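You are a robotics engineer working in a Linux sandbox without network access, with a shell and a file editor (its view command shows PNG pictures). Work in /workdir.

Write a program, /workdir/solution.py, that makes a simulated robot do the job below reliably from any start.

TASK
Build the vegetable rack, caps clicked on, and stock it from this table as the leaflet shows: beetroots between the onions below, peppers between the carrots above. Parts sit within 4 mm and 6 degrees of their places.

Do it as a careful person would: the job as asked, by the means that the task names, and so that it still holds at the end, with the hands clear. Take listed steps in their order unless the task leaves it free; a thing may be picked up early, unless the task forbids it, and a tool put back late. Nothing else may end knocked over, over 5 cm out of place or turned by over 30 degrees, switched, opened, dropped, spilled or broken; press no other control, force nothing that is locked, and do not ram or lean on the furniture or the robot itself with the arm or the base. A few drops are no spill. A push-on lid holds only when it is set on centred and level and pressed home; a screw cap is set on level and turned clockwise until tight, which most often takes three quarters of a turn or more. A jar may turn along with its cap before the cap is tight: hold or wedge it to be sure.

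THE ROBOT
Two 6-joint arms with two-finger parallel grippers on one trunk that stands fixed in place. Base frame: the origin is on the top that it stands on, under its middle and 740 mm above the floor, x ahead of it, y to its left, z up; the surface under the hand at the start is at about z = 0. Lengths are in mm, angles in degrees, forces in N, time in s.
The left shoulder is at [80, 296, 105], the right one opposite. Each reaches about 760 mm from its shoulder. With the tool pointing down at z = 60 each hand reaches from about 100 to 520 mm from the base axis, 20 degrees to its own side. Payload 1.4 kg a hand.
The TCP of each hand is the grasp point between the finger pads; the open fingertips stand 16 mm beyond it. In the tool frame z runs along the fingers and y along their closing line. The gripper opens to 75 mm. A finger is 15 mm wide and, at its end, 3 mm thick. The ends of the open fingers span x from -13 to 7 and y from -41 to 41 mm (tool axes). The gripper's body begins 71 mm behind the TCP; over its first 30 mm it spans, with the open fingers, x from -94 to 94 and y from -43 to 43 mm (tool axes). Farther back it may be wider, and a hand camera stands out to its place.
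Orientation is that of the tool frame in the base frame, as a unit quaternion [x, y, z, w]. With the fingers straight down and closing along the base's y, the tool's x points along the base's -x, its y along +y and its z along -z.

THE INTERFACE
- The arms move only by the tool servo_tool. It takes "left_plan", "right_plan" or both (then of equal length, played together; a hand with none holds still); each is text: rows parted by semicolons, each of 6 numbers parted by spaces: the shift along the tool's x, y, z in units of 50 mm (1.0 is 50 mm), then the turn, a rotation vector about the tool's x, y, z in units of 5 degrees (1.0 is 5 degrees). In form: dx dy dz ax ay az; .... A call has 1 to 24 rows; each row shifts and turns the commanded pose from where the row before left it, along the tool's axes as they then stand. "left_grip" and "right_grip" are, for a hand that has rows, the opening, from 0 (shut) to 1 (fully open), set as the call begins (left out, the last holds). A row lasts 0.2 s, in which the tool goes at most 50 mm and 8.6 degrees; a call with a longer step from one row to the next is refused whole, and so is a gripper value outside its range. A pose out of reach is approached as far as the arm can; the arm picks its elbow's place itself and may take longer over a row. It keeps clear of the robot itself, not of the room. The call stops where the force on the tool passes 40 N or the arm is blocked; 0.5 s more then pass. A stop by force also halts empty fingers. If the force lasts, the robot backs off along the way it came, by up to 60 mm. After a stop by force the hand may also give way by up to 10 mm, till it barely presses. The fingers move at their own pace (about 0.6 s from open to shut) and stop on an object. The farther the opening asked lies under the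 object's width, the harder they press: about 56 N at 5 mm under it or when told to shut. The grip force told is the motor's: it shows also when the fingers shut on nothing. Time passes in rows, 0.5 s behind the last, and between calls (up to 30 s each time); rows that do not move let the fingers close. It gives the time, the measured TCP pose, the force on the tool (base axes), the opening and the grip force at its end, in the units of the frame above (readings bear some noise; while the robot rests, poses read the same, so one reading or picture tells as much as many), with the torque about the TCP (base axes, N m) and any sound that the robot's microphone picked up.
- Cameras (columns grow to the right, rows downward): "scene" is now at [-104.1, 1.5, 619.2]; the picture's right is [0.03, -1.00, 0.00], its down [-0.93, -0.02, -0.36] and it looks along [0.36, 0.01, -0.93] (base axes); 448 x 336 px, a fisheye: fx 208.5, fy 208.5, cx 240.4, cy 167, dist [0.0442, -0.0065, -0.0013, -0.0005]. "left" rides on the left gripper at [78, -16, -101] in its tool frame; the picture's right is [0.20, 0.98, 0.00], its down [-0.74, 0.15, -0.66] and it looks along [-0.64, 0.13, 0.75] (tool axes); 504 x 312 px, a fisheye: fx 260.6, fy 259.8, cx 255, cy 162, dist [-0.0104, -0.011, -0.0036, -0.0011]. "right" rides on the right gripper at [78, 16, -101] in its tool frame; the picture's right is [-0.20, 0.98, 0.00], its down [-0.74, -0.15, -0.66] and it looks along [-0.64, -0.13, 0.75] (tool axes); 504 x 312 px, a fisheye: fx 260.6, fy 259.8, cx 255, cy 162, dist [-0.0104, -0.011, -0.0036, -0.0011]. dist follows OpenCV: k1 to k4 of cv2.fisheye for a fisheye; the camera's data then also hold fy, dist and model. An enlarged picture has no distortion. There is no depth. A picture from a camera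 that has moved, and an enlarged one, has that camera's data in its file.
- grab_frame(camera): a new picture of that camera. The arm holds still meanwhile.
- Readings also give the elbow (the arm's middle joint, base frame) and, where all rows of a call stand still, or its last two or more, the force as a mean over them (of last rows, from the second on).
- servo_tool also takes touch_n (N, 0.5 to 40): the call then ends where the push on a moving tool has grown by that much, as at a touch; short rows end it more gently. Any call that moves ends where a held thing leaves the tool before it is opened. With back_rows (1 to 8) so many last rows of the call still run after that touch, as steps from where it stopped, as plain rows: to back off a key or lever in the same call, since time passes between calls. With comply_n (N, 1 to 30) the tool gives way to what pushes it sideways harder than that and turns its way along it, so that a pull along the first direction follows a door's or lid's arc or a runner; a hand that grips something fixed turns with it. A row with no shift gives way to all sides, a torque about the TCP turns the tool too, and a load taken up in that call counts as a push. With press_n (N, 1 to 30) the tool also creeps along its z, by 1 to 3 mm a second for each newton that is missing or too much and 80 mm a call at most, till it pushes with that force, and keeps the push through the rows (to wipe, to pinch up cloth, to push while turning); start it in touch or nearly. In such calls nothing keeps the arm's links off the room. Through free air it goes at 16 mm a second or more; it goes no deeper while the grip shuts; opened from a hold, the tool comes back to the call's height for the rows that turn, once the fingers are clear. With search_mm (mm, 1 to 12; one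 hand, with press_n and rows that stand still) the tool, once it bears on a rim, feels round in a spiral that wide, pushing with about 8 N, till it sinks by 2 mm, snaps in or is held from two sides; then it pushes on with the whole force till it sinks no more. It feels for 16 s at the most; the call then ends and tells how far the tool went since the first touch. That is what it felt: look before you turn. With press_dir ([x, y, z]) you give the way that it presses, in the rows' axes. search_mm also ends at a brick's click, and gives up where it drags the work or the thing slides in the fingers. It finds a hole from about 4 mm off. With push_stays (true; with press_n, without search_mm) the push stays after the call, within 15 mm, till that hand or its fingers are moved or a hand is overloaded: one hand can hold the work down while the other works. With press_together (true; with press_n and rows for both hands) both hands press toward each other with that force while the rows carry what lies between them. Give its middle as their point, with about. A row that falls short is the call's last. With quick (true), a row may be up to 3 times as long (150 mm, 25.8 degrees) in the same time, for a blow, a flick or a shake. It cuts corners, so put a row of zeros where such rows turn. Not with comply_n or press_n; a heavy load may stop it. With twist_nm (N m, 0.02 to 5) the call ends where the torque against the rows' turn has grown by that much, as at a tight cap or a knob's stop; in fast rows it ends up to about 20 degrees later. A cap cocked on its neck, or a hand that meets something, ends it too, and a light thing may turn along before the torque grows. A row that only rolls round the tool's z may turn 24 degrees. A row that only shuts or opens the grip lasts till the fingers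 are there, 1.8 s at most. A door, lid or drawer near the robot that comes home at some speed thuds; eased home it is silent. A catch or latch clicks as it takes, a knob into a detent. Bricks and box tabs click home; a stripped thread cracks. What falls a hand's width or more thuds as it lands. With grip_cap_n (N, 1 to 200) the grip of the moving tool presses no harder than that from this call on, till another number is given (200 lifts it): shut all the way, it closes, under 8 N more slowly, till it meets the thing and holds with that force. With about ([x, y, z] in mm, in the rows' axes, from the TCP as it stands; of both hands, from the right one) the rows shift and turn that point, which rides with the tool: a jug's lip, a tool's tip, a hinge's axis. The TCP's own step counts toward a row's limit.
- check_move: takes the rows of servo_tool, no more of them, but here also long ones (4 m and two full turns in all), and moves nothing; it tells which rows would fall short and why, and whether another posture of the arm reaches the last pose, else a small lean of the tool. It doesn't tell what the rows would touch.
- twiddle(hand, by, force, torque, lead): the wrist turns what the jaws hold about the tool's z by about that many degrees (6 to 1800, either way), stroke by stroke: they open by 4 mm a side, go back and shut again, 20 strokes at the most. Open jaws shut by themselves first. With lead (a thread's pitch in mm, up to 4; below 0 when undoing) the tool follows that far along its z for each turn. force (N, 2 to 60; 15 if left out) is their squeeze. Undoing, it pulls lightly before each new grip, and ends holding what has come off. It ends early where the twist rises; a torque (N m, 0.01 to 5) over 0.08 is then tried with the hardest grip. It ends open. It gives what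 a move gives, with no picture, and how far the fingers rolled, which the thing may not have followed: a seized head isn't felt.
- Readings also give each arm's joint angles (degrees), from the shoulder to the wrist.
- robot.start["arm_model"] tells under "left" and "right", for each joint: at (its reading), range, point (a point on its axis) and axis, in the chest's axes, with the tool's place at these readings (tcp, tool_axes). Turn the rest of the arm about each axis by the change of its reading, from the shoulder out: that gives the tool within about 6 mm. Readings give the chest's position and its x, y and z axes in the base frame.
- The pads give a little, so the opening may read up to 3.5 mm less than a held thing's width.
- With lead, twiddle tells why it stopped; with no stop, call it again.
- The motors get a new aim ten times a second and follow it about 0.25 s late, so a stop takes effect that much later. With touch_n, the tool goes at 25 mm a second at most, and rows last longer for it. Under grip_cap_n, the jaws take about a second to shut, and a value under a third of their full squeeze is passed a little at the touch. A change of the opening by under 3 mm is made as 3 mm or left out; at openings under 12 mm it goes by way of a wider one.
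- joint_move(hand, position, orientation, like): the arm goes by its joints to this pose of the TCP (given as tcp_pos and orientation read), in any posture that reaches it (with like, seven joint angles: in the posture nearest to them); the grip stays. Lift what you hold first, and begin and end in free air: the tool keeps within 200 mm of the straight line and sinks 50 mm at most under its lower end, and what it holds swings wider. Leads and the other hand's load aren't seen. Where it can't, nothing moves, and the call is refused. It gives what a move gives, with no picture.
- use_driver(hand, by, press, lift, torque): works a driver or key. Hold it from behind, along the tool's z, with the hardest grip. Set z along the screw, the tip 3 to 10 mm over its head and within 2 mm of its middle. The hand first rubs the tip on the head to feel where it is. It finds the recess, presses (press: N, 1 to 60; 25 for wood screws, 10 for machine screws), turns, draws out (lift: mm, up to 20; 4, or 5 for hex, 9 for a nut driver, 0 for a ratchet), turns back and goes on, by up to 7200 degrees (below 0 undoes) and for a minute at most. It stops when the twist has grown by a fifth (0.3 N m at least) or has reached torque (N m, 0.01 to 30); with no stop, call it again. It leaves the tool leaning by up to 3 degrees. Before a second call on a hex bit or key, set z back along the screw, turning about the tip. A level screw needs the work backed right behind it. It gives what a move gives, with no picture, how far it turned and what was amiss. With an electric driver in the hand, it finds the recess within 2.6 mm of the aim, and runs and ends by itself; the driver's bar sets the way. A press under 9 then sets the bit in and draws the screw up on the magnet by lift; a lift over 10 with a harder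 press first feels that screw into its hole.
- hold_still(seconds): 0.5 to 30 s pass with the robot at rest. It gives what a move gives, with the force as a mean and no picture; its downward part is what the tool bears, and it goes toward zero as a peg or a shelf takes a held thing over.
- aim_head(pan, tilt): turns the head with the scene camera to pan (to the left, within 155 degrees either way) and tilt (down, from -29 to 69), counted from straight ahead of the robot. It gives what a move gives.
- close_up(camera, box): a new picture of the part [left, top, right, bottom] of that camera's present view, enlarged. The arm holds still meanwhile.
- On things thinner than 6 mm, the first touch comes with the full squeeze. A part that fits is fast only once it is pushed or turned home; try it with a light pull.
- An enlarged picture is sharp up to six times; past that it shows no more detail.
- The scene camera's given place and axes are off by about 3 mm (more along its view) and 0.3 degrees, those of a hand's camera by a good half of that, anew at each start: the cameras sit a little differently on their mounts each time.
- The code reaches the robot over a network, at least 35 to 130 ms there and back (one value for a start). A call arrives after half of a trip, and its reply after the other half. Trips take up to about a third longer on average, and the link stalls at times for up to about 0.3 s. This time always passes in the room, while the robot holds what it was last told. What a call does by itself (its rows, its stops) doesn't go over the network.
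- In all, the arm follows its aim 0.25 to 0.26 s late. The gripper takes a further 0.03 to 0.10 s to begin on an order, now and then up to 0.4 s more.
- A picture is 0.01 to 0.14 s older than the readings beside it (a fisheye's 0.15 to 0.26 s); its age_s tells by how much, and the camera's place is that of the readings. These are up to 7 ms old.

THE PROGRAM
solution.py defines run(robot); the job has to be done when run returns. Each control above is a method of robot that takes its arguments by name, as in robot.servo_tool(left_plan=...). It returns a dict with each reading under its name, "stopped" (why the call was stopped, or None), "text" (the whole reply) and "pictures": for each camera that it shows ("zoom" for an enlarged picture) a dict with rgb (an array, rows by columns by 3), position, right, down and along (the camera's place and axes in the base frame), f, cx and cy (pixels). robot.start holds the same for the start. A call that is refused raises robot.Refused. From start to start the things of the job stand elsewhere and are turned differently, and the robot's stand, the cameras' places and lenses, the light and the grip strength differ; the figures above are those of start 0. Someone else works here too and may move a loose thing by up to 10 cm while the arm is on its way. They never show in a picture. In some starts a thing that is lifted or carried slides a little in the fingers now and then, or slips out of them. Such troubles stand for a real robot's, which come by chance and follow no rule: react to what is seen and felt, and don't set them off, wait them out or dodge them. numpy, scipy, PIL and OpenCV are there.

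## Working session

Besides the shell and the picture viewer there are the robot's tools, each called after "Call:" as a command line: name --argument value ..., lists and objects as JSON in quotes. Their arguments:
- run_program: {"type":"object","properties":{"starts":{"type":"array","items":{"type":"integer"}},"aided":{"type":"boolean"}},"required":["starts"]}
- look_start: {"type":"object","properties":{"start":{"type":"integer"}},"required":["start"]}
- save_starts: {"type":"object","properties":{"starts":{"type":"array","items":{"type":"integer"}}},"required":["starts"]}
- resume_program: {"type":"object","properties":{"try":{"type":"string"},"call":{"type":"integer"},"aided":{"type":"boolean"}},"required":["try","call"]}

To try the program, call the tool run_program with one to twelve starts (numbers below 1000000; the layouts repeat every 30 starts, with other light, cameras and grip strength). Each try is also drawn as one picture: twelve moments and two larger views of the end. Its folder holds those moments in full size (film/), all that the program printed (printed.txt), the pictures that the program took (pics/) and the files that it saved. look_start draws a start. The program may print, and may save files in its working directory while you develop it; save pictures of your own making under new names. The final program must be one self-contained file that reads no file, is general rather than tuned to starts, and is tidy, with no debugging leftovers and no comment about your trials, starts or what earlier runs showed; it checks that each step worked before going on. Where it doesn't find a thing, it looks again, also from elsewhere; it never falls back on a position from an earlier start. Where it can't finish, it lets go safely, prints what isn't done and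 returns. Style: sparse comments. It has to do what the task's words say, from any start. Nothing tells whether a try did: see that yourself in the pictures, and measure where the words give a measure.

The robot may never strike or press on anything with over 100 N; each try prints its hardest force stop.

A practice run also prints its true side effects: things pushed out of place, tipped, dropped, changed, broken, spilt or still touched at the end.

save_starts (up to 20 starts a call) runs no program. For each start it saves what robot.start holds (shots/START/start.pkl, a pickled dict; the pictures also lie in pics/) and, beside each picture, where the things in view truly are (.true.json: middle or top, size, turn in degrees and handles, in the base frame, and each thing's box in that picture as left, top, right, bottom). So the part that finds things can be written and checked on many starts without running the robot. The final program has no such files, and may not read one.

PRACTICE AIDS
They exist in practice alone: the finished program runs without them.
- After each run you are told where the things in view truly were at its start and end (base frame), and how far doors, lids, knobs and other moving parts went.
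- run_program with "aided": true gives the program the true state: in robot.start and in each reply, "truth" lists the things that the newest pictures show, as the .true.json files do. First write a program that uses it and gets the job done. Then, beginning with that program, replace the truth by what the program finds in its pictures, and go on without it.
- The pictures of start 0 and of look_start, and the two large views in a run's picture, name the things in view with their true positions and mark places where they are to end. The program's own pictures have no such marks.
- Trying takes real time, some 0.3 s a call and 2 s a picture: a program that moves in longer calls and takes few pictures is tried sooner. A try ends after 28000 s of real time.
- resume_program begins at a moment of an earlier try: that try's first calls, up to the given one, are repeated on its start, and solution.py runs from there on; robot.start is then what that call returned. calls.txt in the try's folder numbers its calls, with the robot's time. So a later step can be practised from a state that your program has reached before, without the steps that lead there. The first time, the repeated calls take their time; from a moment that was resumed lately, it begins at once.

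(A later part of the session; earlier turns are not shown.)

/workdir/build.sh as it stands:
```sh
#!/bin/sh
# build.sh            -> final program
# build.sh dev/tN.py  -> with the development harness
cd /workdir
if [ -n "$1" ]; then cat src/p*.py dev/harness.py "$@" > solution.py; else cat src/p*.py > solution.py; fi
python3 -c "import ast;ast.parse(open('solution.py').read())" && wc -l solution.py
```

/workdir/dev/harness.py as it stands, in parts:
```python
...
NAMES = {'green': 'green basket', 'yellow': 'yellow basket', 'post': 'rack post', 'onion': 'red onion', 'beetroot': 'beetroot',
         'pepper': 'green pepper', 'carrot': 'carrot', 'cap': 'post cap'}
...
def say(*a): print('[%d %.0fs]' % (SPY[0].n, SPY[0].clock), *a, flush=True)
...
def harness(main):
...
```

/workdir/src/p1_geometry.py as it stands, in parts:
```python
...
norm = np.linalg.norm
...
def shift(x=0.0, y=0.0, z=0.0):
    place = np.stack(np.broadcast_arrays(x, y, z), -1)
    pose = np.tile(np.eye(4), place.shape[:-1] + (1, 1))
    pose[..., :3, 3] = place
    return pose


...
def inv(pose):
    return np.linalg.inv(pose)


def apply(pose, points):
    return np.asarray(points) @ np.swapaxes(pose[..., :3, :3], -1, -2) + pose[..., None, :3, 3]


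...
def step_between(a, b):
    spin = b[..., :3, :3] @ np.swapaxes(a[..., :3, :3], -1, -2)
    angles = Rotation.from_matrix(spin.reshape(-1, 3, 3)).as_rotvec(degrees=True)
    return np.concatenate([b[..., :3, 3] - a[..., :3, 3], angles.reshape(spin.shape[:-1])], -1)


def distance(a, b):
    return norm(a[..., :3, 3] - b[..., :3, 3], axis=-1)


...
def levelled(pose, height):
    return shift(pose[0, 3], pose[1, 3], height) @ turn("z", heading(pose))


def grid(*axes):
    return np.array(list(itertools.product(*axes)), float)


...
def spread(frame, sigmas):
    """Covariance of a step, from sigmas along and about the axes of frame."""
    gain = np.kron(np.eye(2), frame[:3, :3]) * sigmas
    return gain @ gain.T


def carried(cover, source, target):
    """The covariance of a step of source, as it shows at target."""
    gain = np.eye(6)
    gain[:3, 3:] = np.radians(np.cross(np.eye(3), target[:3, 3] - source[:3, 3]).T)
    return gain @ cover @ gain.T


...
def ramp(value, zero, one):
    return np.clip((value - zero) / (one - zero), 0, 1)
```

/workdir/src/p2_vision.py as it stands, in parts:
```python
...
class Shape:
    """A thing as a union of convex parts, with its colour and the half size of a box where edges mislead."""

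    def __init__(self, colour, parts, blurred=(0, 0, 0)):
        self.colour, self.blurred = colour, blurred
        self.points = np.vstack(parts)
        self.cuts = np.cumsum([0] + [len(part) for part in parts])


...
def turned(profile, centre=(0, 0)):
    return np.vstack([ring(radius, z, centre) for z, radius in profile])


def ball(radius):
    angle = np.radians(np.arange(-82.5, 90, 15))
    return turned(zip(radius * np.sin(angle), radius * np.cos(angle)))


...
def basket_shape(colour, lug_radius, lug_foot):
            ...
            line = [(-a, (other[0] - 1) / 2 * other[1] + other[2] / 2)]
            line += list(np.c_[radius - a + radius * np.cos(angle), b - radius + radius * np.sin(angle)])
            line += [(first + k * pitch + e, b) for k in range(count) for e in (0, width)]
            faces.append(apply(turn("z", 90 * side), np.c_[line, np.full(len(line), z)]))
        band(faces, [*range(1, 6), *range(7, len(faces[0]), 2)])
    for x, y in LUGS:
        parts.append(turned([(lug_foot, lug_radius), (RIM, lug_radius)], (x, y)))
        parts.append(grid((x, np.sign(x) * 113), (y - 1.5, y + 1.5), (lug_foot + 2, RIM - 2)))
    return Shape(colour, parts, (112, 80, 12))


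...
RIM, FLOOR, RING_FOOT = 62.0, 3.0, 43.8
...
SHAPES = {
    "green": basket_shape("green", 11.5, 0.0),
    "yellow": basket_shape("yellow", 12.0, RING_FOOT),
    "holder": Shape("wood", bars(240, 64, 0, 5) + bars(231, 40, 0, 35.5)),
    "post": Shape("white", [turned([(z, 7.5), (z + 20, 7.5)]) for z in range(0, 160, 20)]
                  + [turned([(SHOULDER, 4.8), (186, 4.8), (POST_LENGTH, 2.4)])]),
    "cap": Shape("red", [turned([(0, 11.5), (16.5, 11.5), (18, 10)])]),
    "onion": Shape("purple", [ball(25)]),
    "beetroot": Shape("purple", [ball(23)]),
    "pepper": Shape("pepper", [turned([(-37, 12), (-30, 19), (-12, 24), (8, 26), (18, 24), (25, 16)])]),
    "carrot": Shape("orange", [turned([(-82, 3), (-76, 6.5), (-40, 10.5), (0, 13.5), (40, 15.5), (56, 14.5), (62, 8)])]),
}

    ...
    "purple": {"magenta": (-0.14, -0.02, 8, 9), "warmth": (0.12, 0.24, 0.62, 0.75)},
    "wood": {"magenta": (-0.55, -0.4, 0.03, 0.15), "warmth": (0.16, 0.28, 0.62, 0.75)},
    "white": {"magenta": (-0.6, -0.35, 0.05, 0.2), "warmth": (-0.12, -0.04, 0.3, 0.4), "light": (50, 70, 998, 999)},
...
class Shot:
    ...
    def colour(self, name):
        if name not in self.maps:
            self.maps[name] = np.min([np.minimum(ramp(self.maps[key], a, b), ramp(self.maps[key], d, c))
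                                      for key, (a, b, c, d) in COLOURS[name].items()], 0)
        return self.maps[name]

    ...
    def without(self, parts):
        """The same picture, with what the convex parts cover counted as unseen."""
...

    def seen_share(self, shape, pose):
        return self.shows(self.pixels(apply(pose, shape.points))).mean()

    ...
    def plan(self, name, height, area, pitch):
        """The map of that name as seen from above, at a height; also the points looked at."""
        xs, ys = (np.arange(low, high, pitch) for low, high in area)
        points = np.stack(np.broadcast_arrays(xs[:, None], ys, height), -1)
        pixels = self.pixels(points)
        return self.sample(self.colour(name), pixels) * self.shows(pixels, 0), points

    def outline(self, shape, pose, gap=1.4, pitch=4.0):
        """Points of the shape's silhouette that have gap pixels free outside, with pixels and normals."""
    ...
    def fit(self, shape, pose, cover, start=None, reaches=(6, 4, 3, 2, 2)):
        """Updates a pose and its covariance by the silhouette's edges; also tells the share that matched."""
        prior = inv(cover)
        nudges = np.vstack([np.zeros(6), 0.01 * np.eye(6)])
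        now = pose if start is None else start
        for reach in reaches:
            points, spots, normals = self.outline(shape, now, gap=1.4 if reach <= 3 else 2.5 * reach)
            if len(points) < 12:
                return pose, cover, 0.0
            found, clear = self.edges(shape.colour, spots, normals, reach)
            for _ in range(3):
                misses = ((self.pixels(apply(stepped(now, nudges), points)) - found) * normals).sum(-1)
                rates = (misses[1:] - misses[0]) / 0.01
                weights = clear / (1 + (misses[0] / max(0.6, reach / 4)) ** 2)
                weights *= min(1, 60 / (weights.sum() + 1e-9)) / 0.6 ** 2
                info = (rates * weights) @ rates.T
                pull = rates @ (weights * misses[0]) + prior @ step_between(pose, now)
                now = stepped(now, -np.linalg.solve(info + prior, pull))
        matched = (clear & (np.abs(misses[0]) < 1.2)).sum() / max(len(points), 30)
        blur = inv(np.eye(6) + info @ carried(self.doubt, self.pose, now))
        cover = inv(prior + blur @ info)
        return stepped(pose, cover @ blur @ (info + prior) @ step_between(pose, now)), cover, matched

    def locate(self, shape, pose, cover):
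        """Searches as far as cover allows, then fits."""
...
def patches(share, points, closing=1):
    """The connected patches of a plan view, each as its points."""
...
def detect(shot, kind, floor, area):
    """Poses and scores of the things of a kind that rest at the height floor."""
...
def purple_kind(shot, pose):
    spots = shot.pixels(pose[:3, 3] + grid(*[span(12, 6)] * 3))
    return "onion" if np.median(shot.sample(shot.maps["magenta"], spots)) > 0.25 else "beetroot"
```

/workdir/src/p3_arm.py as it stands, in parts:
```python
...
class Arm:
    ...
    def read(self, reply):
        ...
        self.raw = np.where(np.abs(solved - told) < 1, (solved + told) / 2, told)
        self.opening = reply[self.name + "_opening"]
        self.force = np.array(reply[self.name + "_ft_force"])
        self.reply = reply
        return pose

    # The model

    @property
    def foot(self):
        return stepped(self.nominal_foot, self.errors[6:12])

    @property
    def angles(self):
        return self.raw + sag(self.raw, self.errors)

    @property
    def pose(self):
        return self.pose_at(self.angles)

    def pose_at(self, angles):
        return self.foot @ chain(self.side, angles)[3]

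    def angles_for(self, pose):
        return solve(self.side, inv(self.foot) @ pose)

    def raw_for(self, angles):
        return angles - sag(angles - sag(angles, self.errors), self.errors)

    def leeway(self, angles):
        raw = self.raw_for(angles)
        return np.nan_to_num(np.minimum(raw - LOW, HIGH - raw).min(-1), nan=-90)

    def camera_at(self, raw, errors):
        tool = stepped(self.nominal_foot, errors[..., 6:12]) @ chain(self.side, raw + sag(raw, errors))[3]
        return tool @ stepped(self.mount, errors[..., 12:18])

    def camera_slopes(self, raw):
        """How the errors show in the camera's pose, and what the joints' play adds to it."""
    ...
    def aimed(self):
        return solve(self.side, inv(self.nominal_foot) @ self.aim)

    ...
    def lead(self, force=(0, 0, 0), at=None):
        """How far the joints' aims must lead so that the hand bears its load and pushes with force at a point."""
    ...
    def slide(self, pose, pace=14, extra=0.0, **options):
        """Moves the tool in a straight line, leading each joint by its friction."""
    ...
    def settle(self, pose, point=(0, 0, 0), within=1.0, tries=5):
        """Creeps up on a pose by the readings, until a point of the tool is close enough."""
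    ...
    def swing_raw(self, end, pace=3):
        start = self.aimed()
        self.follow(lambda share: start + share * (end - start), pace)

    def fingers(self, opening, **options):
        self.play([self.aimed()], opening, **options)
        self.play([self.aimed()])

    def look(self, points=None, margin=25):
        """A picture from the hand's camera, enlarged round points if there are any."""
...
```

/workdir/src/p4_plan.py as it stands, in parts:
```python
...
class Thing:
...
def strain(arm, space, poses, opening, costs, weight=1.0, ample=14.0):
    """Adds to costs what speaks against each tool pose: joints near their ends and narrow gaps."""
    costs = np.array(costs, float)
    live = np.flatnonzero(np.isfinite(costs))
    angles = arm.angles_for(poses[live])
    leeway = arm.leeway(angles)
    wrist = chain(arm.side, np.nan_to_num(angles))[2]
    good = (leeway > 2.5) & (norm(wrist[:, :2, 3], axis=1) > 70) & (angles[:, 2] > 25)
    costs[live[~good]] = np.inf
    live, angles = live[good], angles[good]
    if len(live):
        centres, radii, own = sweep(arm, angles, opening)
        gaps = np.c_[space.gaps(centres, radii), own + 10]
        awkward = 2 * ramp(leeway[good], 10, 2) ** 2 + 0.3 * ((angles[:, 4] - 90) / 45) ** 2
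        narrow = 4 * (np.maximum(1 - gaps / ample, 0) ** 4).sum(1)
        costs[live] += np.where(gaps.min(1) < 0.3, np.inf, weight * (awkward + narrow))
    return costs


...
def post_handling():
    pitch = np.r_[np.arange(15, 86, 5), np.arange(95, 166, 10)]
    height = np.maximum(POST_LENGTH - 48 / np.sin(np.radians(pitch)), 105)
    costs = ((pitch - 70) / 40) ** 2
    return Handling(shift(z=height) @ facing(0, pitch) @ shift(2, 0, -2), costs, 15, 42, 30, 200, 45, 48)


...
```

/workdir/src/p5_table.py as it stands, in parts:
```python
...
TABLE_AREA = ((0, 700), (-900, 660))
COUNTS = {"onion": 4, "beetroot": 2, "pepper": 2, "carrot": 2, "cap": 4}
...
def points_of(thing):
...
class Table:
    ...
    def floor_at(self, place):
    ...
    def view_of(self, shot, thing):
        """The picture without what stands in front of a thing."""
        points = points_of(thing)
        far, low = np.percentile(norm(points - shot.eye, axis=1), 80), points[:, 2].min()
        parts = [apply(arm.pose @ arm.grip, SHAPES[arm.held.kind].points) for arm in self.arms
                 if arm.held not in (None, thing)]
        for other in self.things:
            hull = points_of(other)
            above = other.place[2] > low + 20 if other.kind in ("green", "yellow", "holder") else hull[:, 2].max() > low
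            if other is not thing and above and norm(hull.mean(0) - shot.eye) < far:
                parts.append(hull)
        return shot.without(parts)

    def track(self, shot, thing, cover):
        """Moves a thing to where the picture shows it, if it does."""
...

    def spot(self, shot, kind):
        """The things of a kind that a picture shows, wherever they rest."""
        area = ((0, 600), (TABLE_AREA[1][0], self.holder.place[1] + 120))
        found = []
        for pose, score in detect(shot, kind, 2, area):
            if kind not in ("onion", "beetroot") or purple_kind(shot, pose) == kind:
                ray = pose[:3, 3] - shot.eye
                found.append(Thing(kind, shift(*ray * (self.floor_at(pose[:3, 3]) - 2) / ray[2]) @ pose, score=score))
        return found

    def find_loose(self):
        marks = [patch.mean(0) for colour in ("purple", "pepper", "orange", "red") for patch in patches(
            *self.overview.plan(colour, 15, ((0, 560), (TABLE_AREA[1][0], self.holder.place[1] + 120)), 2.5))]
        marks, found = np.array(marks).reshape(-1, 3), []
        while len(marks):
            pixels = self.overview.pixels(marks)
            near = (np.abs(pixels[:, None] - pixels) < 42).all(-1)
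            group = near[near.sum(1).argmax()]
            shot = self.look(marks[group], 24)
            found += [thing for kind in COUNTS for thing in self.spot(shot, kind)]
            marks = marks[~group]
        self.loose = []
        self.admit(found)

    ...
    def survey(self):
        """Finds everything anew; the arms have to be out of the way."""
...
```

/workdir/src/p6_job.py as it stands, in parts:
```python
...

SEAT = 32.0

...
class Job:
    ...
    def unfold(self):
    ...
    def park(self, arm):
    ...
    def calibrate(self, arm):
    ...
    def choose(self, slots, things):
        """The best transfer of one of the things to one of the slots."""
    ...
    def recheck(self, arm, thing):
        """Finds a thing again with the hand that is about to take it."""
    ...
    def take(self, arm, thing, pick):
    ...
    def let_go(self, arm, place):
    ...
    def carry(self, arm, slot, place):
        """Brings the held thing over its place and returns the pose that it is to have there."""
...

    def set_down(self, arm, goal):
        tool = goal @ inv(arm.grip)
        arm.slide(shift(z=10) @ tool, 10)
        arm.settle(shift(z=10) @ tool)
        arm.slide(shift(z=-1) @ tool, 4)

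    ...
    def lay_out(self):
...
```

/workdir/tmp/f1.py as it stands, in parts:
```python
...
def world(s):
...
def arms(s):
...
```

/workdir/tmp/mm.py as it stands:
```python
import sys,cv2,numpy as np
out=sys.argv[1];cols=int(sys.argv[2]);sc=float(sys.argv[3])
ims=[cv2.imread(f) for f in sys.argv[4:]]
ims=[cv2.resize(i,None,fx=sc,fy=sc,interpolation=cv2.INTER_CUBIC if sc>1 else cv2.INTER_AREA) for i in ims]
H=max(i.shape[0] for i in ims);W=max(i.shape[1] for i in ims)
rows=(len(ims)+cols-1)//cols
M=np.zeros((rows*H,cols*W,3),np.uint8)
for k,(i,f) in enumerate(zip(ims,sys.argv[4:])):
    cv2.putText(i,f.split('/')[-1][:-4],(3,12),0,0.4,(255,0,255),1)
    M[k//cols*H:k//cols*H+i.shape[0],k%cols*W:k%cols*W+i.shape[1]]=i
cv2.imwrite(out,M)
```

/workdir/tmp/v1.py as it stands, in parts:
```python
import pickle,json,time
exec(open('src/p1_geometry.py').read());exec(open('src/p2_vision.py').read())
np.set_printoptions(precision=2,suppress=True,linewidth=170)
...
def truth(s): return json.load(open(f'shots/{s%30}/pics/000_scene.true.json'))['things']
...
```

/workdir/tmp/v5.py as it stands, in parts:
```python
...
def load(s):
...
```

```bash
cd /workdir; python3 - <<'E'
s=open('src/p2_vision.py').read()
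s=s.replace('''    """A thing as a union of convex parts, with its colour and the half size of a box where edges mislead."""

    def __init__(self, colour, parts, blurred=(0, 0, 0)):
        self.colour, self.blurred = colour, blurred
''','''    """A thing as a union of convex parts, true to rough mm; edges mislead inside a box of half size blurred."""

    def __init__(self, colour, parts, rough=0.1, blurred=(0, 0, 0)):
        self.colour, self.rough, self.blurred = colour, rough, blurred
''')
s=s.replace("return Shape(colour, parts, (112, 80, 12))","return Shape(colour, parts, blurred=(112, 80, 12))")
s=s.replace('[ball(25)])','[ball(25)], 0.8)').replace('[ball(23)])','[ball(23)], 1.0)')
s=s.replace('''    "pepper": Shape("pepper", [turned([(-37, 12), (-30, 19), (-12, 24), (8, 26), (18, 24), (25, 16)])]),
    "carrot": Shape("orange", [turned([(-82, 3), (-76, 6.5), (-40, 10.5), (0, 13.5), (40, 15.5), (56, 14.5), (62, 8)])]),
''','''    "pepper": Shape("pepper", [turned([(-37, 12), (-30, 19), (-12, 24), (8, 26), (18, 24), (25, 16)])], 1.2),
    "carrot": Shape("orange", [turned([(-82, 3), (-76, 6.5), (-40, 10.5), (0, 13.5), (40, 15.5), (56, 14.5),
                                       (62, 8)])], 1.0),
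''')
s=s.replace('''        for reach in reaches:
            points, spots, normals = self.outline(shape, now, gap=1.4 if reach <= 3 else 2.5 * reach)''','''        slack = max(0.6, shape.rough * self.focal[0] / distance(self.pose, pose))
        for reach in np.maximum(reaches, round(3 * slack)):
            points, spots, normals = self.outline(shape, now, gap=1.4 if reach <= 3 else 2.5 * reach)''')
s=s.replace("(misses[0] / max(0.6, reach / 4)) ** 2)","(misses[0] / max(slack, reach / 4)) ** 2)").replace("(weights.sum() + 1e-9)) / 0.6 ** 2","(weights.sum() + 1e-9)) / slack ** 2").replace("(np.abs(misses[0]) < 1.2)","(np.abs(misses[0]) < 2 * slack)")
s=s.replace('''    "wood": {''','''    "dusky": {"magenta": (-0.65, -0.4, 8, 9), "redness": (-0.12, 0.05, 8, 9), "warmth": (0.08, 0.2, 0.62, 0.75)},
    "wood": {''')
s=s.replace('''    def seen_share(''','''    def tinted(self, region):
        """The same picture, allowing for the green light on purple things within a convex region."""
        shot = copy.copy(self)
        inside = self.without([region]).hidden > self.hidden
        shot.maps = {**self.maps, "purple": np.where(inside, self.colour("dusky"), self.colour("purple"))}
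        return shot

    def seen_share(''')
open('src/p2_vision.py','w').write(s)

s=open('src/p5_table.py').read()
s=s.replace('''        return shot.without(parts)

''','''        return shot.tinted(points_of(self.green)).without(parts)

''')
a=s.index('    def spot(self');b=s.index('    def find_loose')
s=s[:a]+'''    @property
    def area(self):
        return (0, 600), (TABLE_AREA[1][0], self.holder.place[1] + 120)

    def spot(self, shot, area):
        """The loose things that a picture shows, wherever they rest."""
        shot, found = shot.tinted(points_of(self.green)), []
        for kind in COUNTS:
            for pose, score in detect(shot, kind, 2, area):
                if kind not in ("onion", "beetroot") or purple_kind(shot, pose) == kind:
                    ray = pose[:3, 3] - shot.eye
                    pose = shift(*ray * (self.floor_at(pose[:3, 3]) - 2) / ray[2]) @ pose
                    found.append(Thing(kind, pose, score=score))
        return found

    def notice(self, shot, centre):
        """Improves the poses of the loose things near centre that a picture from a hand shows better."""
        for seen in self.spot(shot, np.add.outer(centre[:2], (-140, 140))):
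            for thing in self.loose:
                if thing.kind == seen.kind and distance(thing.pose, seen.pose) < 35 and seen.score > thing.score - 0.1:
                    thing.pose, thing.score = seen.pose, seen.score

'''+s[b:]
s=s.replace('''        marks = [patch.mean(0) for colour in ("purple", "pepper", "orange", "red") for patch in patches(
            *self.overview.plan(colour, 15, ((0, 560), (TABLE_AREA[1][0], self.holder.place[1] + 120)), 2.5))]
        marks, found = np.array(marks).reshape(-1, 3), []''','''        overview = self.overview.tinted(points_of(self.green))
        marks = [patch.mean(0) for colour in ("purple", "pepper", "orange", "red")
                 for patch in patches(*overview.plan(colour, 15, self.area, 2.5))]
        marks, found = np.array(marks).reshape(-1, 3), []''')
s=s.replace('''            shot = self.look(marks[group], 24)
            found += [thing for kind in COUNTS for thing in self.spot(shot, kind)]
''','''            found += self.spot(self.look(marks[group], 24), self.area)
''')
open('src/p5_table.py','w').write(s)

s=open('src/p3_arm.py').read()
s=s.replace('''    def fingers(self''','''    def lean(self, pose, force, point):
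        """Aims at a pose and bears down on a point with a force, without pushing it sideways."""
        self.swing_raw(self.raw_for(self.angles_for(pose)) + self.lead((0, 0, -force), point), 8)

    def fingers(self''')
open('src/p3_arm.py','w').write(s)

s=open('src/p6_job.py').read()
s=s.replace('''        points = points_of(thing)
        shot = arm.look(None if thing.kind in ("yellow", "carrot") else points, 45)
''','''        shot = arm.look(points_of(thing) if thing.kind == "cap" else None, 45)
        self.table.notice(shot, thing.place)
''')
s=s.replace('''    def set_down(self''','''    def check_grip(self, arm):
        """Measures how the held thing sits in the fingers; returns the doubt that is left, in the world."""
        thing, tool = arm.held, arm.pose
        shape, pose = SHAPES[thing.kind], tool @ arm.grip
        points = apply(pose, shape.points)
        shot = arm.look(points if thing.kind == "cap" else None, 30)
        shot.doubt = np.diag([0.5, 0.5, 0.5, 0.08, 0.08, 0.08]) ** 2
        cover = carried(spread(tool, (3, 0.7, 3, 1.5, 3, 1.5)), tool, pose)
        fitted, left, matched = shot.locate(shape, pose, cover)
        if matched < 0.45:
            return cover
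        arm.grip = inv(tool) @ fitted
        return left

    def check_aim(self, arm, cover, region):
        """Corrects the held thing's pose by a picture from the head, round a region of it."""
        thing, tool = arm.held, arm.pose
        thing.pose = tool @ arm.grip
        cover = cover + carried(np.diag([1.2, 1.2, 0.8, 0.2, 0.2, 0.2]) ** 2, tool, thing.pose)
        if self.table.track(self.table.look(apply(thing.pose, region)), thing, cover):
            arm.grip = inv(tool) @ thing.pose

    def set_down(self''')
open('src/p6_job.py','w').write(s)
E
cat > dev/t4.py <<'E'
def main(robot):
    j=Job(robot); j.unfold(); j.table.survey(); j.lay_out()
    for s in j.slots[6:8]:
        things=[t for t in j.table.loose if t.kind=='post']
        arm,thing,slot,pick,place=j.choose([s],things)
        j.park(j.arms[arm is j.arms[0]]); j.calibrate(arm); j.take(arm,thing,pick)
        goal=j.carry(arm,slot,place)
        C=j.check_grip(arm)
        over=levelled(goal,RIM+6)
        arm.slide(over@inv(arm.grip),8); arm.settle(over@inv(arm.grip),arm.grip[:3,3])
        j.check_aim(arm,C,grid([0],[0],(-20,120)))
        arm.look(apply(over,grid([0],[0],(-10,30))),30)
        arm.settle(over@inv(arm.grip),arm.grip[:3,3],.6)
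        j.table.look(apply(over,grid([0],[0],(-20,60))))
        for z in (56,48,40,32,24,16,8,0,-6):
            T=levelled(goal,z); arm.slide(T@inv(arm.grip),3); now=arm.pose@arm.grip
            say('insert',z,step_between(T,now))
            if now[2,3]-z>5:break
        T=levelled(goal,now[2,3]-1)
        for f in (0,5,10,15,20,25,0):
            arm.lean(T@inv(arm.grip),f,T[:3,3]); now=arm.pose@arm.grip
            say('lean',f,step_between(T,now),'z %.1f'%now[2,3],'F',arm.force,'dq',arm.aimed()-arm.raw)
            T=levelled(goal,min(now[2,3],T[2,3]))
        j.let_go(arm,place); j.table.loose.remove(thing); j.table.placed.append(thing)
        j.table.track(j.table.look(points_of(thing)),thing,np.diag([2,2,5,2,2,.01])**2)
        j.recheck(arm,thing)
run=harness(main)
E
./build.sh dev/t4.py
```

```text
1579 solution.py
```

Call:
run_program --starts '[0]'

```text
start 0: the program ran to its end; ended at 126 s after 78 calls; force stops 0; side effects: vr post0 is still touched; picture: runs/015_start0/film.png
truly, at the start (base frame, mm): green basket middle [290.0, -85.0, 31.0], turned -92.0 degrees; yellow basket middle [326.0, 189.0, 31.0], turned 2.0 degrees; rack post middle [225.0, 350.0, 101.0], turned -91.0 degrees; rack post middle [285.0, 348.0, 101.0], turned -91.0 degrees; rack post middle [345.0, 347.0, 101.0], turned -91.0 degrees; rack post middle [405.0, 345.0, 101.0], turned -91.0 degrees; red onion middle [243.0, -306.0, 29.0], turned -94.0 degrees; red onion middle [340.0, -387.0, 29.0], turned 66.0 degrees; red onion middle [328.0, -470.0, 29.0], turned 106.0 degrees; red onion middle [429.0, -401.0, 29.0], turned -174.0 degrees; beetroot middle [237.0, -384.0, 27.0], turned -55.0 degrees; beetroot middle [444.0, -317.0, 27.0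], turned 145.0 degrees; green pepper middle [228.0, -470.0, 42.0], turned -15.0 degrees; green pepper middle [344.0, -310.0, 42.0], turned 25.0 degrees; carrot middle [419.0, -58.0, 14.0], turned -90.0 degrees; carrot middle [479.0, -50.0, 14.0], turned 87.0 degrees
truly, at the end (base frame, mm): green basket middle [295.0, -85.0, 32.0], turned -90.0 degrees; yellow basket middle [326.0, 189.0, 31.0], turned 2.0 degrees; rack post middle [342.0, -212.0, 111.0], turned -144.0 degrees; rack post middle [285.0, 348.0, 101.0], turned -91.0 degrees; rack post middle [345.0, 347.0, 101.0], turned -91.0 degrees; rack post middle [405.0, 345.0, 101.0], turned -91.0 degrees; red onion middle [243.0, -306.0, 29.0], turned -94.0 degrees; red onion middle [340.0, -387.0, 29.0], turned 66.0 degrees; red onion middle [429.0, -401.0, 29.0], turned -174.0 degrees; beetroot middle [237.0, -384.0, 27.0], turned -55.0 degrees; beetroot middle [444.0, -317.0, 27.0], turned 145.0 degrees; green pepper middle [344.0, -310.0, 42.0], turned 25.0 degrees; carrot middle [419.0, -58.0, 14.0], turned -90.0 degrees; carrot middle [479.0, -50.0, 14.0], turned 87.0 degrees; post cap middle [412.0, -173.0, 9.0], turned -76.0 degrees; post cap middle [426.0, 75.0, 9.0], turned -82.0 degrees
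 103s]    settle err [-0.3  0.7  0.5 -0.1 -0.   0.2] F [ 0.4 -1.3  1.6]
[68 105s]    slide err [ 0.6 -0.3  0.6 -0.1 -0.1 -0.1] F [1.8 0.5 1.4] open 12.9
[68 105s] insert 56 [ 0.7 -0.4  0.6 -0.1 -0.1 -0.1]
[69 107s]    slide err [ 0.1  0.6  0.7 -0.1 -0.1  0.1] F [3.2 0.2 2.1] open 12.9
[69 107s] insert 48 [ 0.3  0.4  0.7 -0.1 -0.1  0.1]
[70 109s]    slide err [ 0.5 -0.5  1.  -0.2 -0.1 -0.1] F [0.6 0.7 2.7] open 12.9
[70 109s] insert 40 [ 0.6 -0.8  1.  -0.2 -0.1 -0.1]
[71 111s]    slide err [-0.1  0.6  0.6 -0.1 -0.1 -0. ] F [ 1.4 -0.5  2. ] open 12.9
[71 111s] insert 32 [ 0.2  0.4  0.6 -0.1 -0.1 -0. ]
[72 113s]    slide err [ 0.5  0.3  1.2 -0.2  0.2 -0.1] F [-0.6 -0.1  1.2] open 12.9
[72 113s] insert 24 [ 0.  -0.1  1.2 -0.2  0.2 -0.1]
[73 114s]    slide err [ 0.3  0.3  0.4 -0.1  0.  -0.1] F [ 1.8 -0.7  2.2] open 12.9
[73 114s] insert 16 [ 0.3  0.1  0.4 -0.1  0.  -0.1]
[74 116s]    slide err [ 0.9  0.4  5.6 -0.1 -0.2 -0.1] F [-3.7 -1.8  5.4] open 12.9
[74 116s] insert 8 [ 1.4  0.3  5.5 -0.1 -0.2 -0.1]
[75 117s] lean 0 [ 1.5  0.3  1.4 -0.1 -0.3 -0.1] z 13.9 F [-0.1 -1.2 -1.1] dq [-0.3 -0.1  0.1 -0.1 -0.5  0. ]
[76 120s] lean 5 [ 0.6 -0.8  0.2 -0.3 -0.  -0.1] z 12.7 F [-2.8 -0.3  3.6] dq [-0.1  0.7  1.6  4.8 -0.4  0.1]
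[77 123s] lean 10 [-1.1 -1.7 -2.1 -0.4  0.3 -0.2] z 10.4 F [2.3 1.3 8.3] dq [-0.1  1.7  2.9  9.9 -0.5  0.1]
[78 126s] STOPPED stopped in row 10 (right hand): the arm was blocked; the commanded pose is now the measured one
Traceback (most recent call last):
  File "solution.py", line 1526, in run
    try: main(spy)
         ~~~~^^^^^
  File "solution.py", line 1573, in main
    arm.lean(T@inv(arm.grip),f,T[:3,3]); now=arm.pose@arm.grip
    ~~~~~~~~^^^^^^^^^^^^^^^^^^^^^^^^^^^
  File "solution.py", line 759, in lean
    self.swing_raw(self.raw_for(self.angles_for(pose)) + self.lead((0, 0, -force), point), 8)
    ~~~~~~~~~~~~~~^^^^^^^^^^^^^^^^^^^^^^^^^^^^^^^^^^^^^^^^^^^^^^^^^^^^^^^^^^^^^^^^^^^^^^^^^^^
  File "solution.py", line 755, in swing_raw
    self.follow(lambda share: start + share * (end - start), pace)
    ~~~~~~~~~~~^^^^^^^^^^^^^^^^^^^^^^^^^^^^^^^^^^^^^^^^^^^^^^^^^^^
  File "solution.py", line 709, in follow
    self.play(np.vstack([raws[1:], raws[-1]]), **options)
    ~~~~~~~~~^^^^^^^^^^^^^^^^^^^^^^^^^^^^^^^^^^^^^^^^^^^^
  File "solution.py", line 680, in play
    raise Setback(self.reply["stopped"])
<run_path>.Setback: stopped in row 10 (right hand): the arm was blocked; the commanded pose is now the measured one

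[78 126s] END real 187s
```

```bash
cd /workdir; sed -n '/CHOOSE/,$p' runs/015_start0/printed.txt | grep -vE "fit (green|yellow)|route" | head -32; R=runs/015_start0; ls $R/f0*post* $R/pics | tail -12; python3 tmp/mm.py tmp/a.png 3 0.8 $R/f0*post.jpg $(ls $R/pics/*zoom.png | tail -2) $(ls $R/film/* | tail -1)
```

```text
[17 19s] CHOOSE right post (228.5 351.2 6.0 h-1.6 t0.0) -> (335.2 -214.0 32.0 h87.3 t0.0) cost 1.0 1.0 pitch 30 [77.1 53.8 48.1 18.3 97.6  4.4] [ 17.4 -40.8 146.9  13.9  90.    0. ]
[21 30s]    learn right 1 miss [-2.3 -2.5  0.5  0.4 -2.7  1.5] tcp moved [2.  0.2 4.2] left [-0.1 -0.1 -0.1  0.  -0.   0. ]
[25 37s]    learn right 2 miss [ 6.4  0.3 -0.5 -0.5  0.6  0.5] tcp moved [ 3.7  0.1 -1.9] left [ 1.3 -0.   0.4 -0.1  0.2  0.3]
[29 43s]    learn right 3 miss [-1.2 -0.7 -2.9 -0.9 -0.1  0.1] tcp moved [-0.2 -1.2 -4. ] left [-0.2 -0.3 -0.7 -0.1 -0.1  0.1]
[33 49s]    learn right 4 miss [ 1.9  0.3  1.4 -0.3  0.6  0.2] tcp moved [0.9 0.6 0.2] left [ 0.4  0.2  0.5 -0.   0.2  0.1]
[37 57s]    learn right 5 miss [ 1.3 -0.2  1.9  0.4  0.4  0.1] tcp moved [ 0.1 -0.1  1.2] left [ 0.7 -0.3  0.7  0.3  0.2  0.1]
[41 60s]    learn right 6 miss [ 0.7  0.7 -1.1 -0.4 -0.1  0.3] tcp moved [ 0.6  0.1 -0.7] left [ 0.1  0.4 -0.8 -0.3 -0.1  0.3]
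[44 66s]    fit post cam504 m0.93 (231.1 357.5 6.0 h-1.6 t0.0) moved [ 2.6  6.2 -0.   0.   0.   0. ] sd [2.3 1.6 0.3 0.3 0.2 0. ]
[45 68s]    slide err [-0.8 -0.8  2.9  0.3  0.1  0.1] F [-3.4 -8.3 -1.7] open 42.1
[46 70s]    slide err [-0.6 -1.1  3.7  0.4  0.1 -0. ] F [-1.7 -9.4 -1.5] open 42.1
[47 72s]    settle err [-0.5 -0.1  3.4  0.3  0.1 -0. ] F [-2.4 -8.8 -2.5]
[49 73s]    fingers 0 -> 12.9 56.2
[50 76s]    slide err [-0.2  0.3  4.7  0.7 -0.2 -0. ] F [-0.4 -5.1 -1.8] open 12.9
[57 93s]    fit post cam504 m0.86 (323.5 -217.3 83.9 h17.0 t3.0) moved [-11.9  -4.3   0.2  -1.1   2.9  -0.2] sd [2.1 0.6 2.1 0.3 1.6 1.5]
[58 95s]    slide err [-1.9 -0.7  1.8  0.2 -0.  -0. ] F [1.5 1.4 1.8] open 12.9
[60 98s]    settle err [ 0.   0.2 -0.3  0.1  0.   0. ] F [ 0.3  0.1 -0.5]
[61 98s]    fit post cam448 m1.00 (338.4 -213.1 69.0 h17.7 t2.9) moved [ 3.2  0.6  1.3  0.6 -2.9  0.3] sd [1.  0.6 1.3 0.2 0.4 1.4]
[66 103s]    settle err [-0.3  0.7  0.5 -0.1 -0.   0.2] F [ 0.4 -1.3  1.6]
[68 105s]    slide err [ 0.6 -0.3  0.6 -0.1 -0.1 -0.1] F [1.8 0.5 1.4] open 12.9
[68 105s] insert 56 [ 0.7 -0.4  0.6 -0.1 -0.1 -0.1]
[69 107s]    slide err [ 0.1  0.6  0.7 -0.1 -0.1  0.1] F [3.2 0.2 2.1] open 12.9
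[69 107s] insert 48 [ 0.3  0.4  0.7 -0.1 -0.1  0.1]
[70 109s]    slide err [ 0.5 -0.5  1.  -0.2 -0.1 -0.1] F [0.6 0.7 2.7] open 12.9
[70 109s] insert 40 [ 0.6 -0.8  1.  -0.2 -0.1 -0.1]
[71 111s]    slide err [-0.1  0.6  0.6 -0.1 -0.1 -0. ] F [ 1.4 -0.5  2. ] open 12.9
[71 111s] insert 32 [ 0.2  0.4  0.6 -0.1 -0.1 -0. ]
[72 113s]    slide err [ 0.5  0.3  1.2 -0.2  0.2 -0.1] F [-0.6 -0.1  1.2] open 12.9
[72 113s] insert 24 [ 0.  -0.1  1.2 -0.2  0.2 -0.1]
[73 114s]    slide err [ 0.3  0.3  0.4 -0.1  0.  -0.1] F [ 1.8 -0.7  2.2] open 12.9
[73 114s] insert 16 [ 0.3  0.1  0.4 -0.1  0.  -0.1]
[74 116s]    slide err [ 0.9  0.4  5.6 -0.1 -0.2 -0.1] F [-3.7 -1.8  5.4] open 12.9
[74 116s] insert 8 [ 1.4  0.3  5.5 -0.1 -0.2 -0.1]
067_zoom.json
067_zoom.png
068_right.json
068_right.png
069_right.json
069_right.png
074_zoom.json
074_zoom.png
075_zoom.json
075_zoom.png
081_zoom.json
081_zoom.png
```

View /workdir/tmp/a.png

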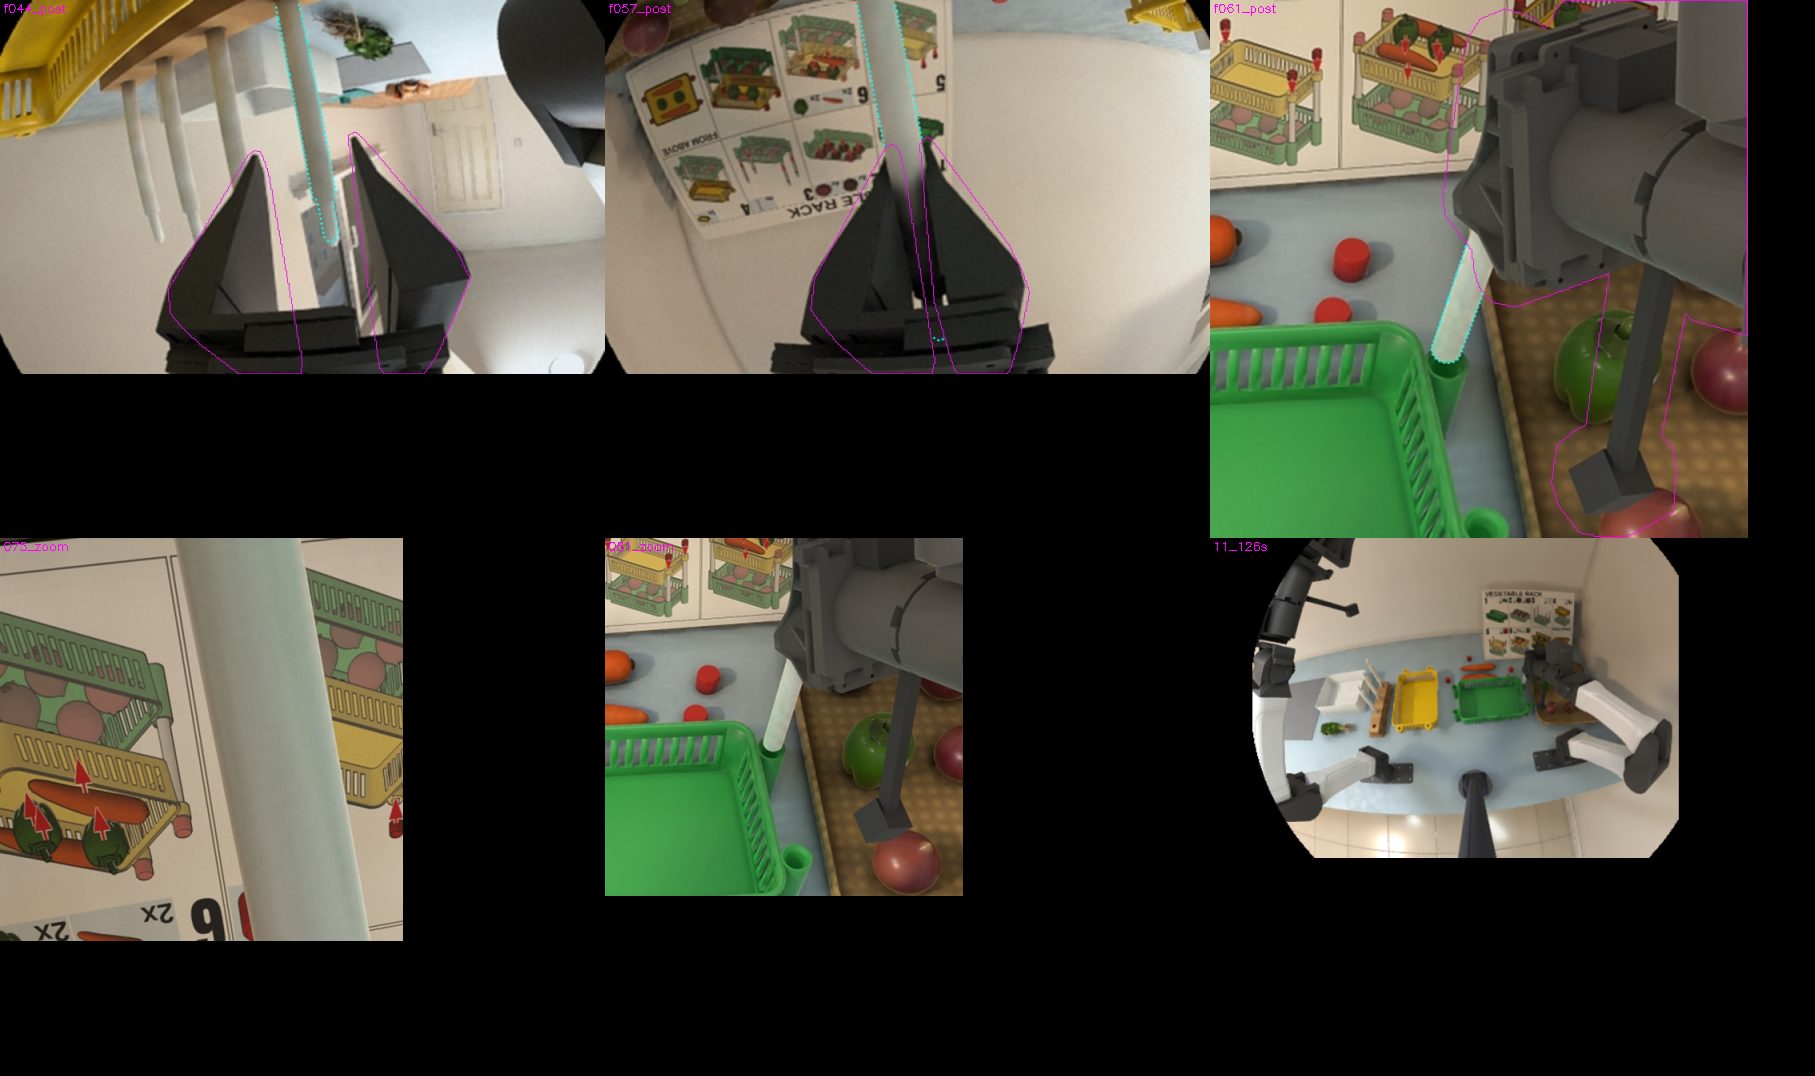

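```bash
cd /workdir
cat >> dev/harness.py <<'E'
STATES = {}
def snapshot(j):
    t = j.table; al = [x for x in [t.green, t.yellow, t.holder, t.tray] + t.loose + t.placed if x is not None]
    al = list({id(x): x for x in al}.values()); ix = lambda x: None if x is None else [id(y) for y in al].index(id(x))
    STATES[SPY[0].n + OFFSET[0]] = pickle.loads(pickle.dumps(dict(things=[dict(x.__dict__) for x in al], refs={k: ix(getattr(t, k)) for k in ('green', 'yellow', 'holder', 'tray')},
        loose=[ix(x) for x in t.loose], placed=[ix(x) for x in t.placed], room=t.room, corr=t.correction, slots=[ix(s.thing) for s in j.slots],
        arms=[dict(errors=a.errors, error_cover=a.error_cover, views=a.views, aim=a.aim, adrift=a.adrift, grip=a.grip, held=ix(a.held), mount=a.mount) for a in j.arms])))
    pickle.dump(STATES, open('states.pkl', 'wb')); say('SNAP', SPY[0].n + OFFSET[0])
OFFSET = [0]
def restore(robot):
    import base64, zlib
    n, S = pickle.loads(zlib.decompress(base64.b85decode(STATE))); OFFSET[0] = n + 3
    j = Job(robot); t = j.table; al = []
    for d in S['things']: x = Thing(d['kind'], d['pose']); x.__dict__.update(d); al.append(x)
    get = lambda i: None if i is None else al[i]
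    for k, i in S['refs'].items(): setattr(t, k, get(i))
    t.loose = [al[i] for i in S['loose']]; t.placed = [al[i] for i in S['placed']]; t.room = S['room']; t.correction = S['corr']
    for a, d in zip(j.arms, S['arms']): a.__dict__.update(d); a.held = get(d['held'])
    j.lay_out()
    for s, i in zip(j.slots, S['slots']): s.thing = get(i)
    t.look()
    return j
def true(kind, near):
    c = [t for t in (SPY[0].truth['things'] if isinstance(SPY[0].truth, dict) else SPY[0].truth) if t['name'] == NAMES[kind]]
    if c:
        t = min(c, key=lambda t: norm(np.array(t['centre']) - near)); return t['centre'], t['yaw'], t['tilt']
E
cat > dev/state.py <<'E'
import sys,pickle,zlib,base64
S=pickle.load(open(f'/workdir/runs/{sys.argv[1]}/states.pkl','rb'));n=int(sys.argv[2])
open('/workdir/tmp/state.py','w').write('STATE = %r\n'%base64.b85encode(zlib.compress(pickle.dumps((n,S[n])))))
E
python3 - <<'E'
s=open('src/p6_job.py').read()
s=s.replace("SEAT = 32.0","SEAT = 14.0")
open('src/p6_job.py','w').write(s)
s=open('src/p4_plan.py').read()
s=s.replace("costs, 15, 42, 30, 200, 45, 48)","costs, 15, 42, 30, 200, 45, 64)")
s=s.replace('''        narrow = 4''','''        awkward += 2 * ramp(distance(poses[live], arm.foot), 480, 750) ** 2
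        narrow = 4''')
open('src/p4_plan.py','w').write(s)
E
cat > dev/t4.py <<'E'
def main(robot):
    j=Job(robot); j.unfold(); j.table.survey(); j.lay_out()
    slots=sorted(j.slots[6:10],key=lambda s:-distance(s.pose,j.table.holder.pose))
    for s in slots:
        snapshot(j)
        things=[t for t in j.table.loose if t.kind=='post']
        arm,thing,slot,pick,place=j.choose([s],things)
        j.park(j.arms[arm is j.arms[0]]); j.calibrate(arm); j.take(arm,thing,pick)
        goal=j.carry(arm,slot,place)
        C=j.check_grip(arm); say('TRUE',true('post',goal[:3,3]+[0,0,160]),apply(arm.pose@arm.grip,[[0,0,95]]),true('green',0))
        over=levelled(goal,RIM+6)
        arm.slide(over@inv(arm.grip),8); arm.settle(over@inv(arm.grip),arm.grip[:3,3])
        j.check_aim(arm,C,grid([0],[0],(-20,120))); say('TRUE',true('post',goal[:3,3]+[0,0,160]),apply(arm.pose@arm.grip,[[0,0,95]]))
        arm.settle(over@inv(arm.grip),arm.grip[:3,3],.7)
        for z in (50,30,12):
            T=levelled(goal,z); arm.slide(T@inv(arm.grip),3); now=arm.pose@arm.grip
            say('insert',z,step_between(T,now))
            if now[2,3]-z>5:break
        j.let_go(arm,place); j.table.loose.remove(thing); j.table.placed.append(thing); s.thing=thing
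        j.table.track(j.table.look(points_of(thing)),thing,np.diag([2,2,5,2,2,.01])**2)
        say('TRUE',true('post',goal[:3,3]+[0,0,95]),true('green',0))
    snapshot(j)
run=harness(main)
E
./build.sh dev/t4.py
```

```text
1602 solution.py
```

Call:
run_program --starts '[0]' --aided true

```text
start 0: the program ran to its end; ended at 75 s after 61 calls; force stops 0; side effects: none; picture: runs/016_start0/film.png
truly, at the start (base frame, mm): green basket middle [290.0, -85.0, 31.0], turned -92.0 degrees; yellow basket middle [326.0, 189.0, 31.0], turned 2.0 degrees; rack post middle [225.0, 350.0, 101.0], turned -91.0 degrees; rack post middle [285.0, 348.0, 101.0], turned -91.0 degrees; rack post middle [345.0, 347.0, 101.0], turned -91.0 degrees; rack post middle [405.0, 345.0, 101.0], turned -91.0 degrees; red onion middle [243.0, -306.0, 29.0], turned -94.0 degrees; red onion middle [340.0, -387.0, 29.0], turned 66.0 degrees; red onion middle [328.0, -470.0, 29.0], turned 106.0 degrees; red onion middle [429.0, -401.0, 29.0], turned -174.0 degrees; beetroot middle [237.0, -384.0, 27.0], turned -55.0 degrees; beetroot middle [444.0, -317.0, 27.0], turned 145.0 degrees; green pepper middle [228.0, -470.0, 42.0], turned -15.0 degrees; green pepper middle [344.0, -310.0, 42.0], turned 25.0 degrees; carrot middle [419.0, -58.0, 14.0], turned -90.0 degrees; carrot middle [479.0, -50.0, 14.0], turned 87.0 degrees
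truly, at the end (base frame, mm): green basket middle [215.0, -59.0, 31.0], turned -94.0 degrees; yellow basket middle [326.0, 189.0, 31.0], turned 2.0 degrees; rack post middle [225.0, 350.0, 101.0], turned -91.0 degrees; rack post middle [285.0, 348.0, 101.0], turned -91.0 degrees; rack post middle [345.0, 347.0, 101.0], turned -91.0 degrees; rack post middle [405.0, 345.0, 101.0], turned -91.0 degrees; red onion middle [243.0, -306.0, 29.0], turned -94.0 degrees; red onion middle [340.0, -387.0, 29.0], turned 66.0 degrees; red onion middle [328.0, -470.0, 29.0], turned 106.0 degrees; red onion middle [429.0, -401.0, 29.0], turned -174.0 degrees; beetroot middle [237.0, -384.0, 27.0], turned -55.0 degrees; beetroot middle [444.0, -317.0, 27.0], turned 145.0 degrees; green pepper middle [228.0, -470.0, 42.0], turned -15.0 degrees; green pepper middle [344.0, -310.0, 42.0], turned 25.0 degrees; carrot middle [419.0, -58.0, 14.0], turned -90.0 degrees; carrot middle [479.0, -50.0, 14.0], turned 87.0 degrees
2.2  3.7 -0.1 -0.5 -0.1] sd [0.4 0.5 0.3 0.2 0.1 0.2]
[46 62s]    fit yellow cam504 m0.52 (332.8 192.8 3.5 h-179.1 t0.6) moved [ 0.8  1.1 -0.2 -0.2 -0.  -0.4] sd [0.6 1.1 0.5 0.3 0.2 0.5]
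[46 62s]    learn left 4 miss [-2.8 -5.7 -2.   0.2  0.5  0.4] tcp moved [-1.1 -1.4 -4.1] left [-0.2 -2.7 -0.4  0.2  0.2  0.3]
[46 62s]    route left 2 0.1s
[49 66s]    fit green cam448 m0.03 (280.1 -75.5 0.0 h84.5 t0.0) moved [-11.2   9.5  -0.   -0.   -0.   -2.8] sd [1.4 0.5 0.1 0.  0.  1.8]
[50 66s]    fit green cam504 m0.28 (287.8 -86.7 -11.5 h87.0 t1.3) moved [ -3.4  -1.7 -11.6   0.8   0.9  -0.3] sd [0.4 0.3 0.3 0.1 0.2 0.1]
[50 66s]    fit green cam504 m0.27 (291.0 -88.7 -15.9 h88.5 t2.2) moved [ 3.2 -2.  -4.4 -0.3 -3.1  1.5] sd [0.6 1.2 1.  0.3 0.9 0.9]
[50 66s]    route left 2 0.0s
[53 69s]    fit green cam448 m0.00 (283.5 -88.6 0.0 h84.3 t0.0) moved [-7.7 -3.6 -0.   0.  -0.  -3. ] sd [2.9 3.1 0.1 0.  0.  1.8]
[54 69s]    fit green cam504 m0.30 (279.5 -90.5 -8.1 h85.9 t0.9) moved [-11.7  -5.5  -8.1   0.5   0.8  -1.4] sd [0.3 0.3 0.2 0.1 0.2 0.2]
[54 69s]    fit green cam504 m0.33 (280.7 -90.8 -11.0 h85.7 t1.4) moved [ 1.2 -0.3 -2.9 -0.3 -2.2 -0.2] sd [0.3 0.4 0.3 0.2 0.2 0.4]
[54 69s]    route left 2 0.0s
[57 72s]    fit green cam448 m0.00 (291.2 -85.0 0.0 h87.3 t0.0) moved [0. 0. 0. 0. 0. 0.] sd [4.  4.  0.1 0.  0.  2. ]
[58 72s]    fit green cam504 m0.24 (284.5 -81.7 -7.3 h87.0 t0.7) moved [-6.8  3.3 -7.3  0.4  0.6 -0.3] sd [0.5 0.3 0.3 0.1 0.2 0.2]
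[58 72s]    fit green cam504 m0.23 (288.1 -82.5 -13.3 h87.3 t3.7) moved [ 3.7 -0.8 -6.  -0.4 -4.4  0.3] sd [0.7 1.7 0.7 0.2 0.5 1.3]
[58 72s]    route left 1 0.0s
[60 74s]    fit green cam448 m0.00 (291.2 -85.0 0.0 h87.3 t0.0) moved [0. 0. 0. 0. 0. 0.] sd [4.  4.  0.1 0.  0.  2. ]
[61 74s]    fit green cam504 m0.22 (280.4 -87.2 -13.2 h86.7 t1.2) moved [-10.8  -2.2 -13.2   0.4   1.1  -0.6] sd [0.5 0.3 0.3 0.1 0.2 0.2]
[61 74s]    fit green cam504 m0.23 (283.4 -85.2 -18.1 h84.7 t2.5) moved [ 3.   2.1 -4.9 -1.1 -3.5 -2. ] sd [2.1 1.  3.5 0.3 2.7 0.7]
Traceback (most recent call last):
  File "solution.py", line 1527, in run
    try: main(spy)
         ~~~~^^^^^
  File "solution.py", line 1587, in main
    j.park(j.arms[arm is j.arms[0]]); j.calibrate(arm); j.take(arm,thing,pick)
                                      ~~~~~~~~~~~^^^^^
  File "solution.py", line 1361, in calibrate
    raise Setback(f"the {arm.name} hand can't get its bearings")
<run_path>.Setback: the left hand can't get its bearings

[61 74s] END real 116s
```

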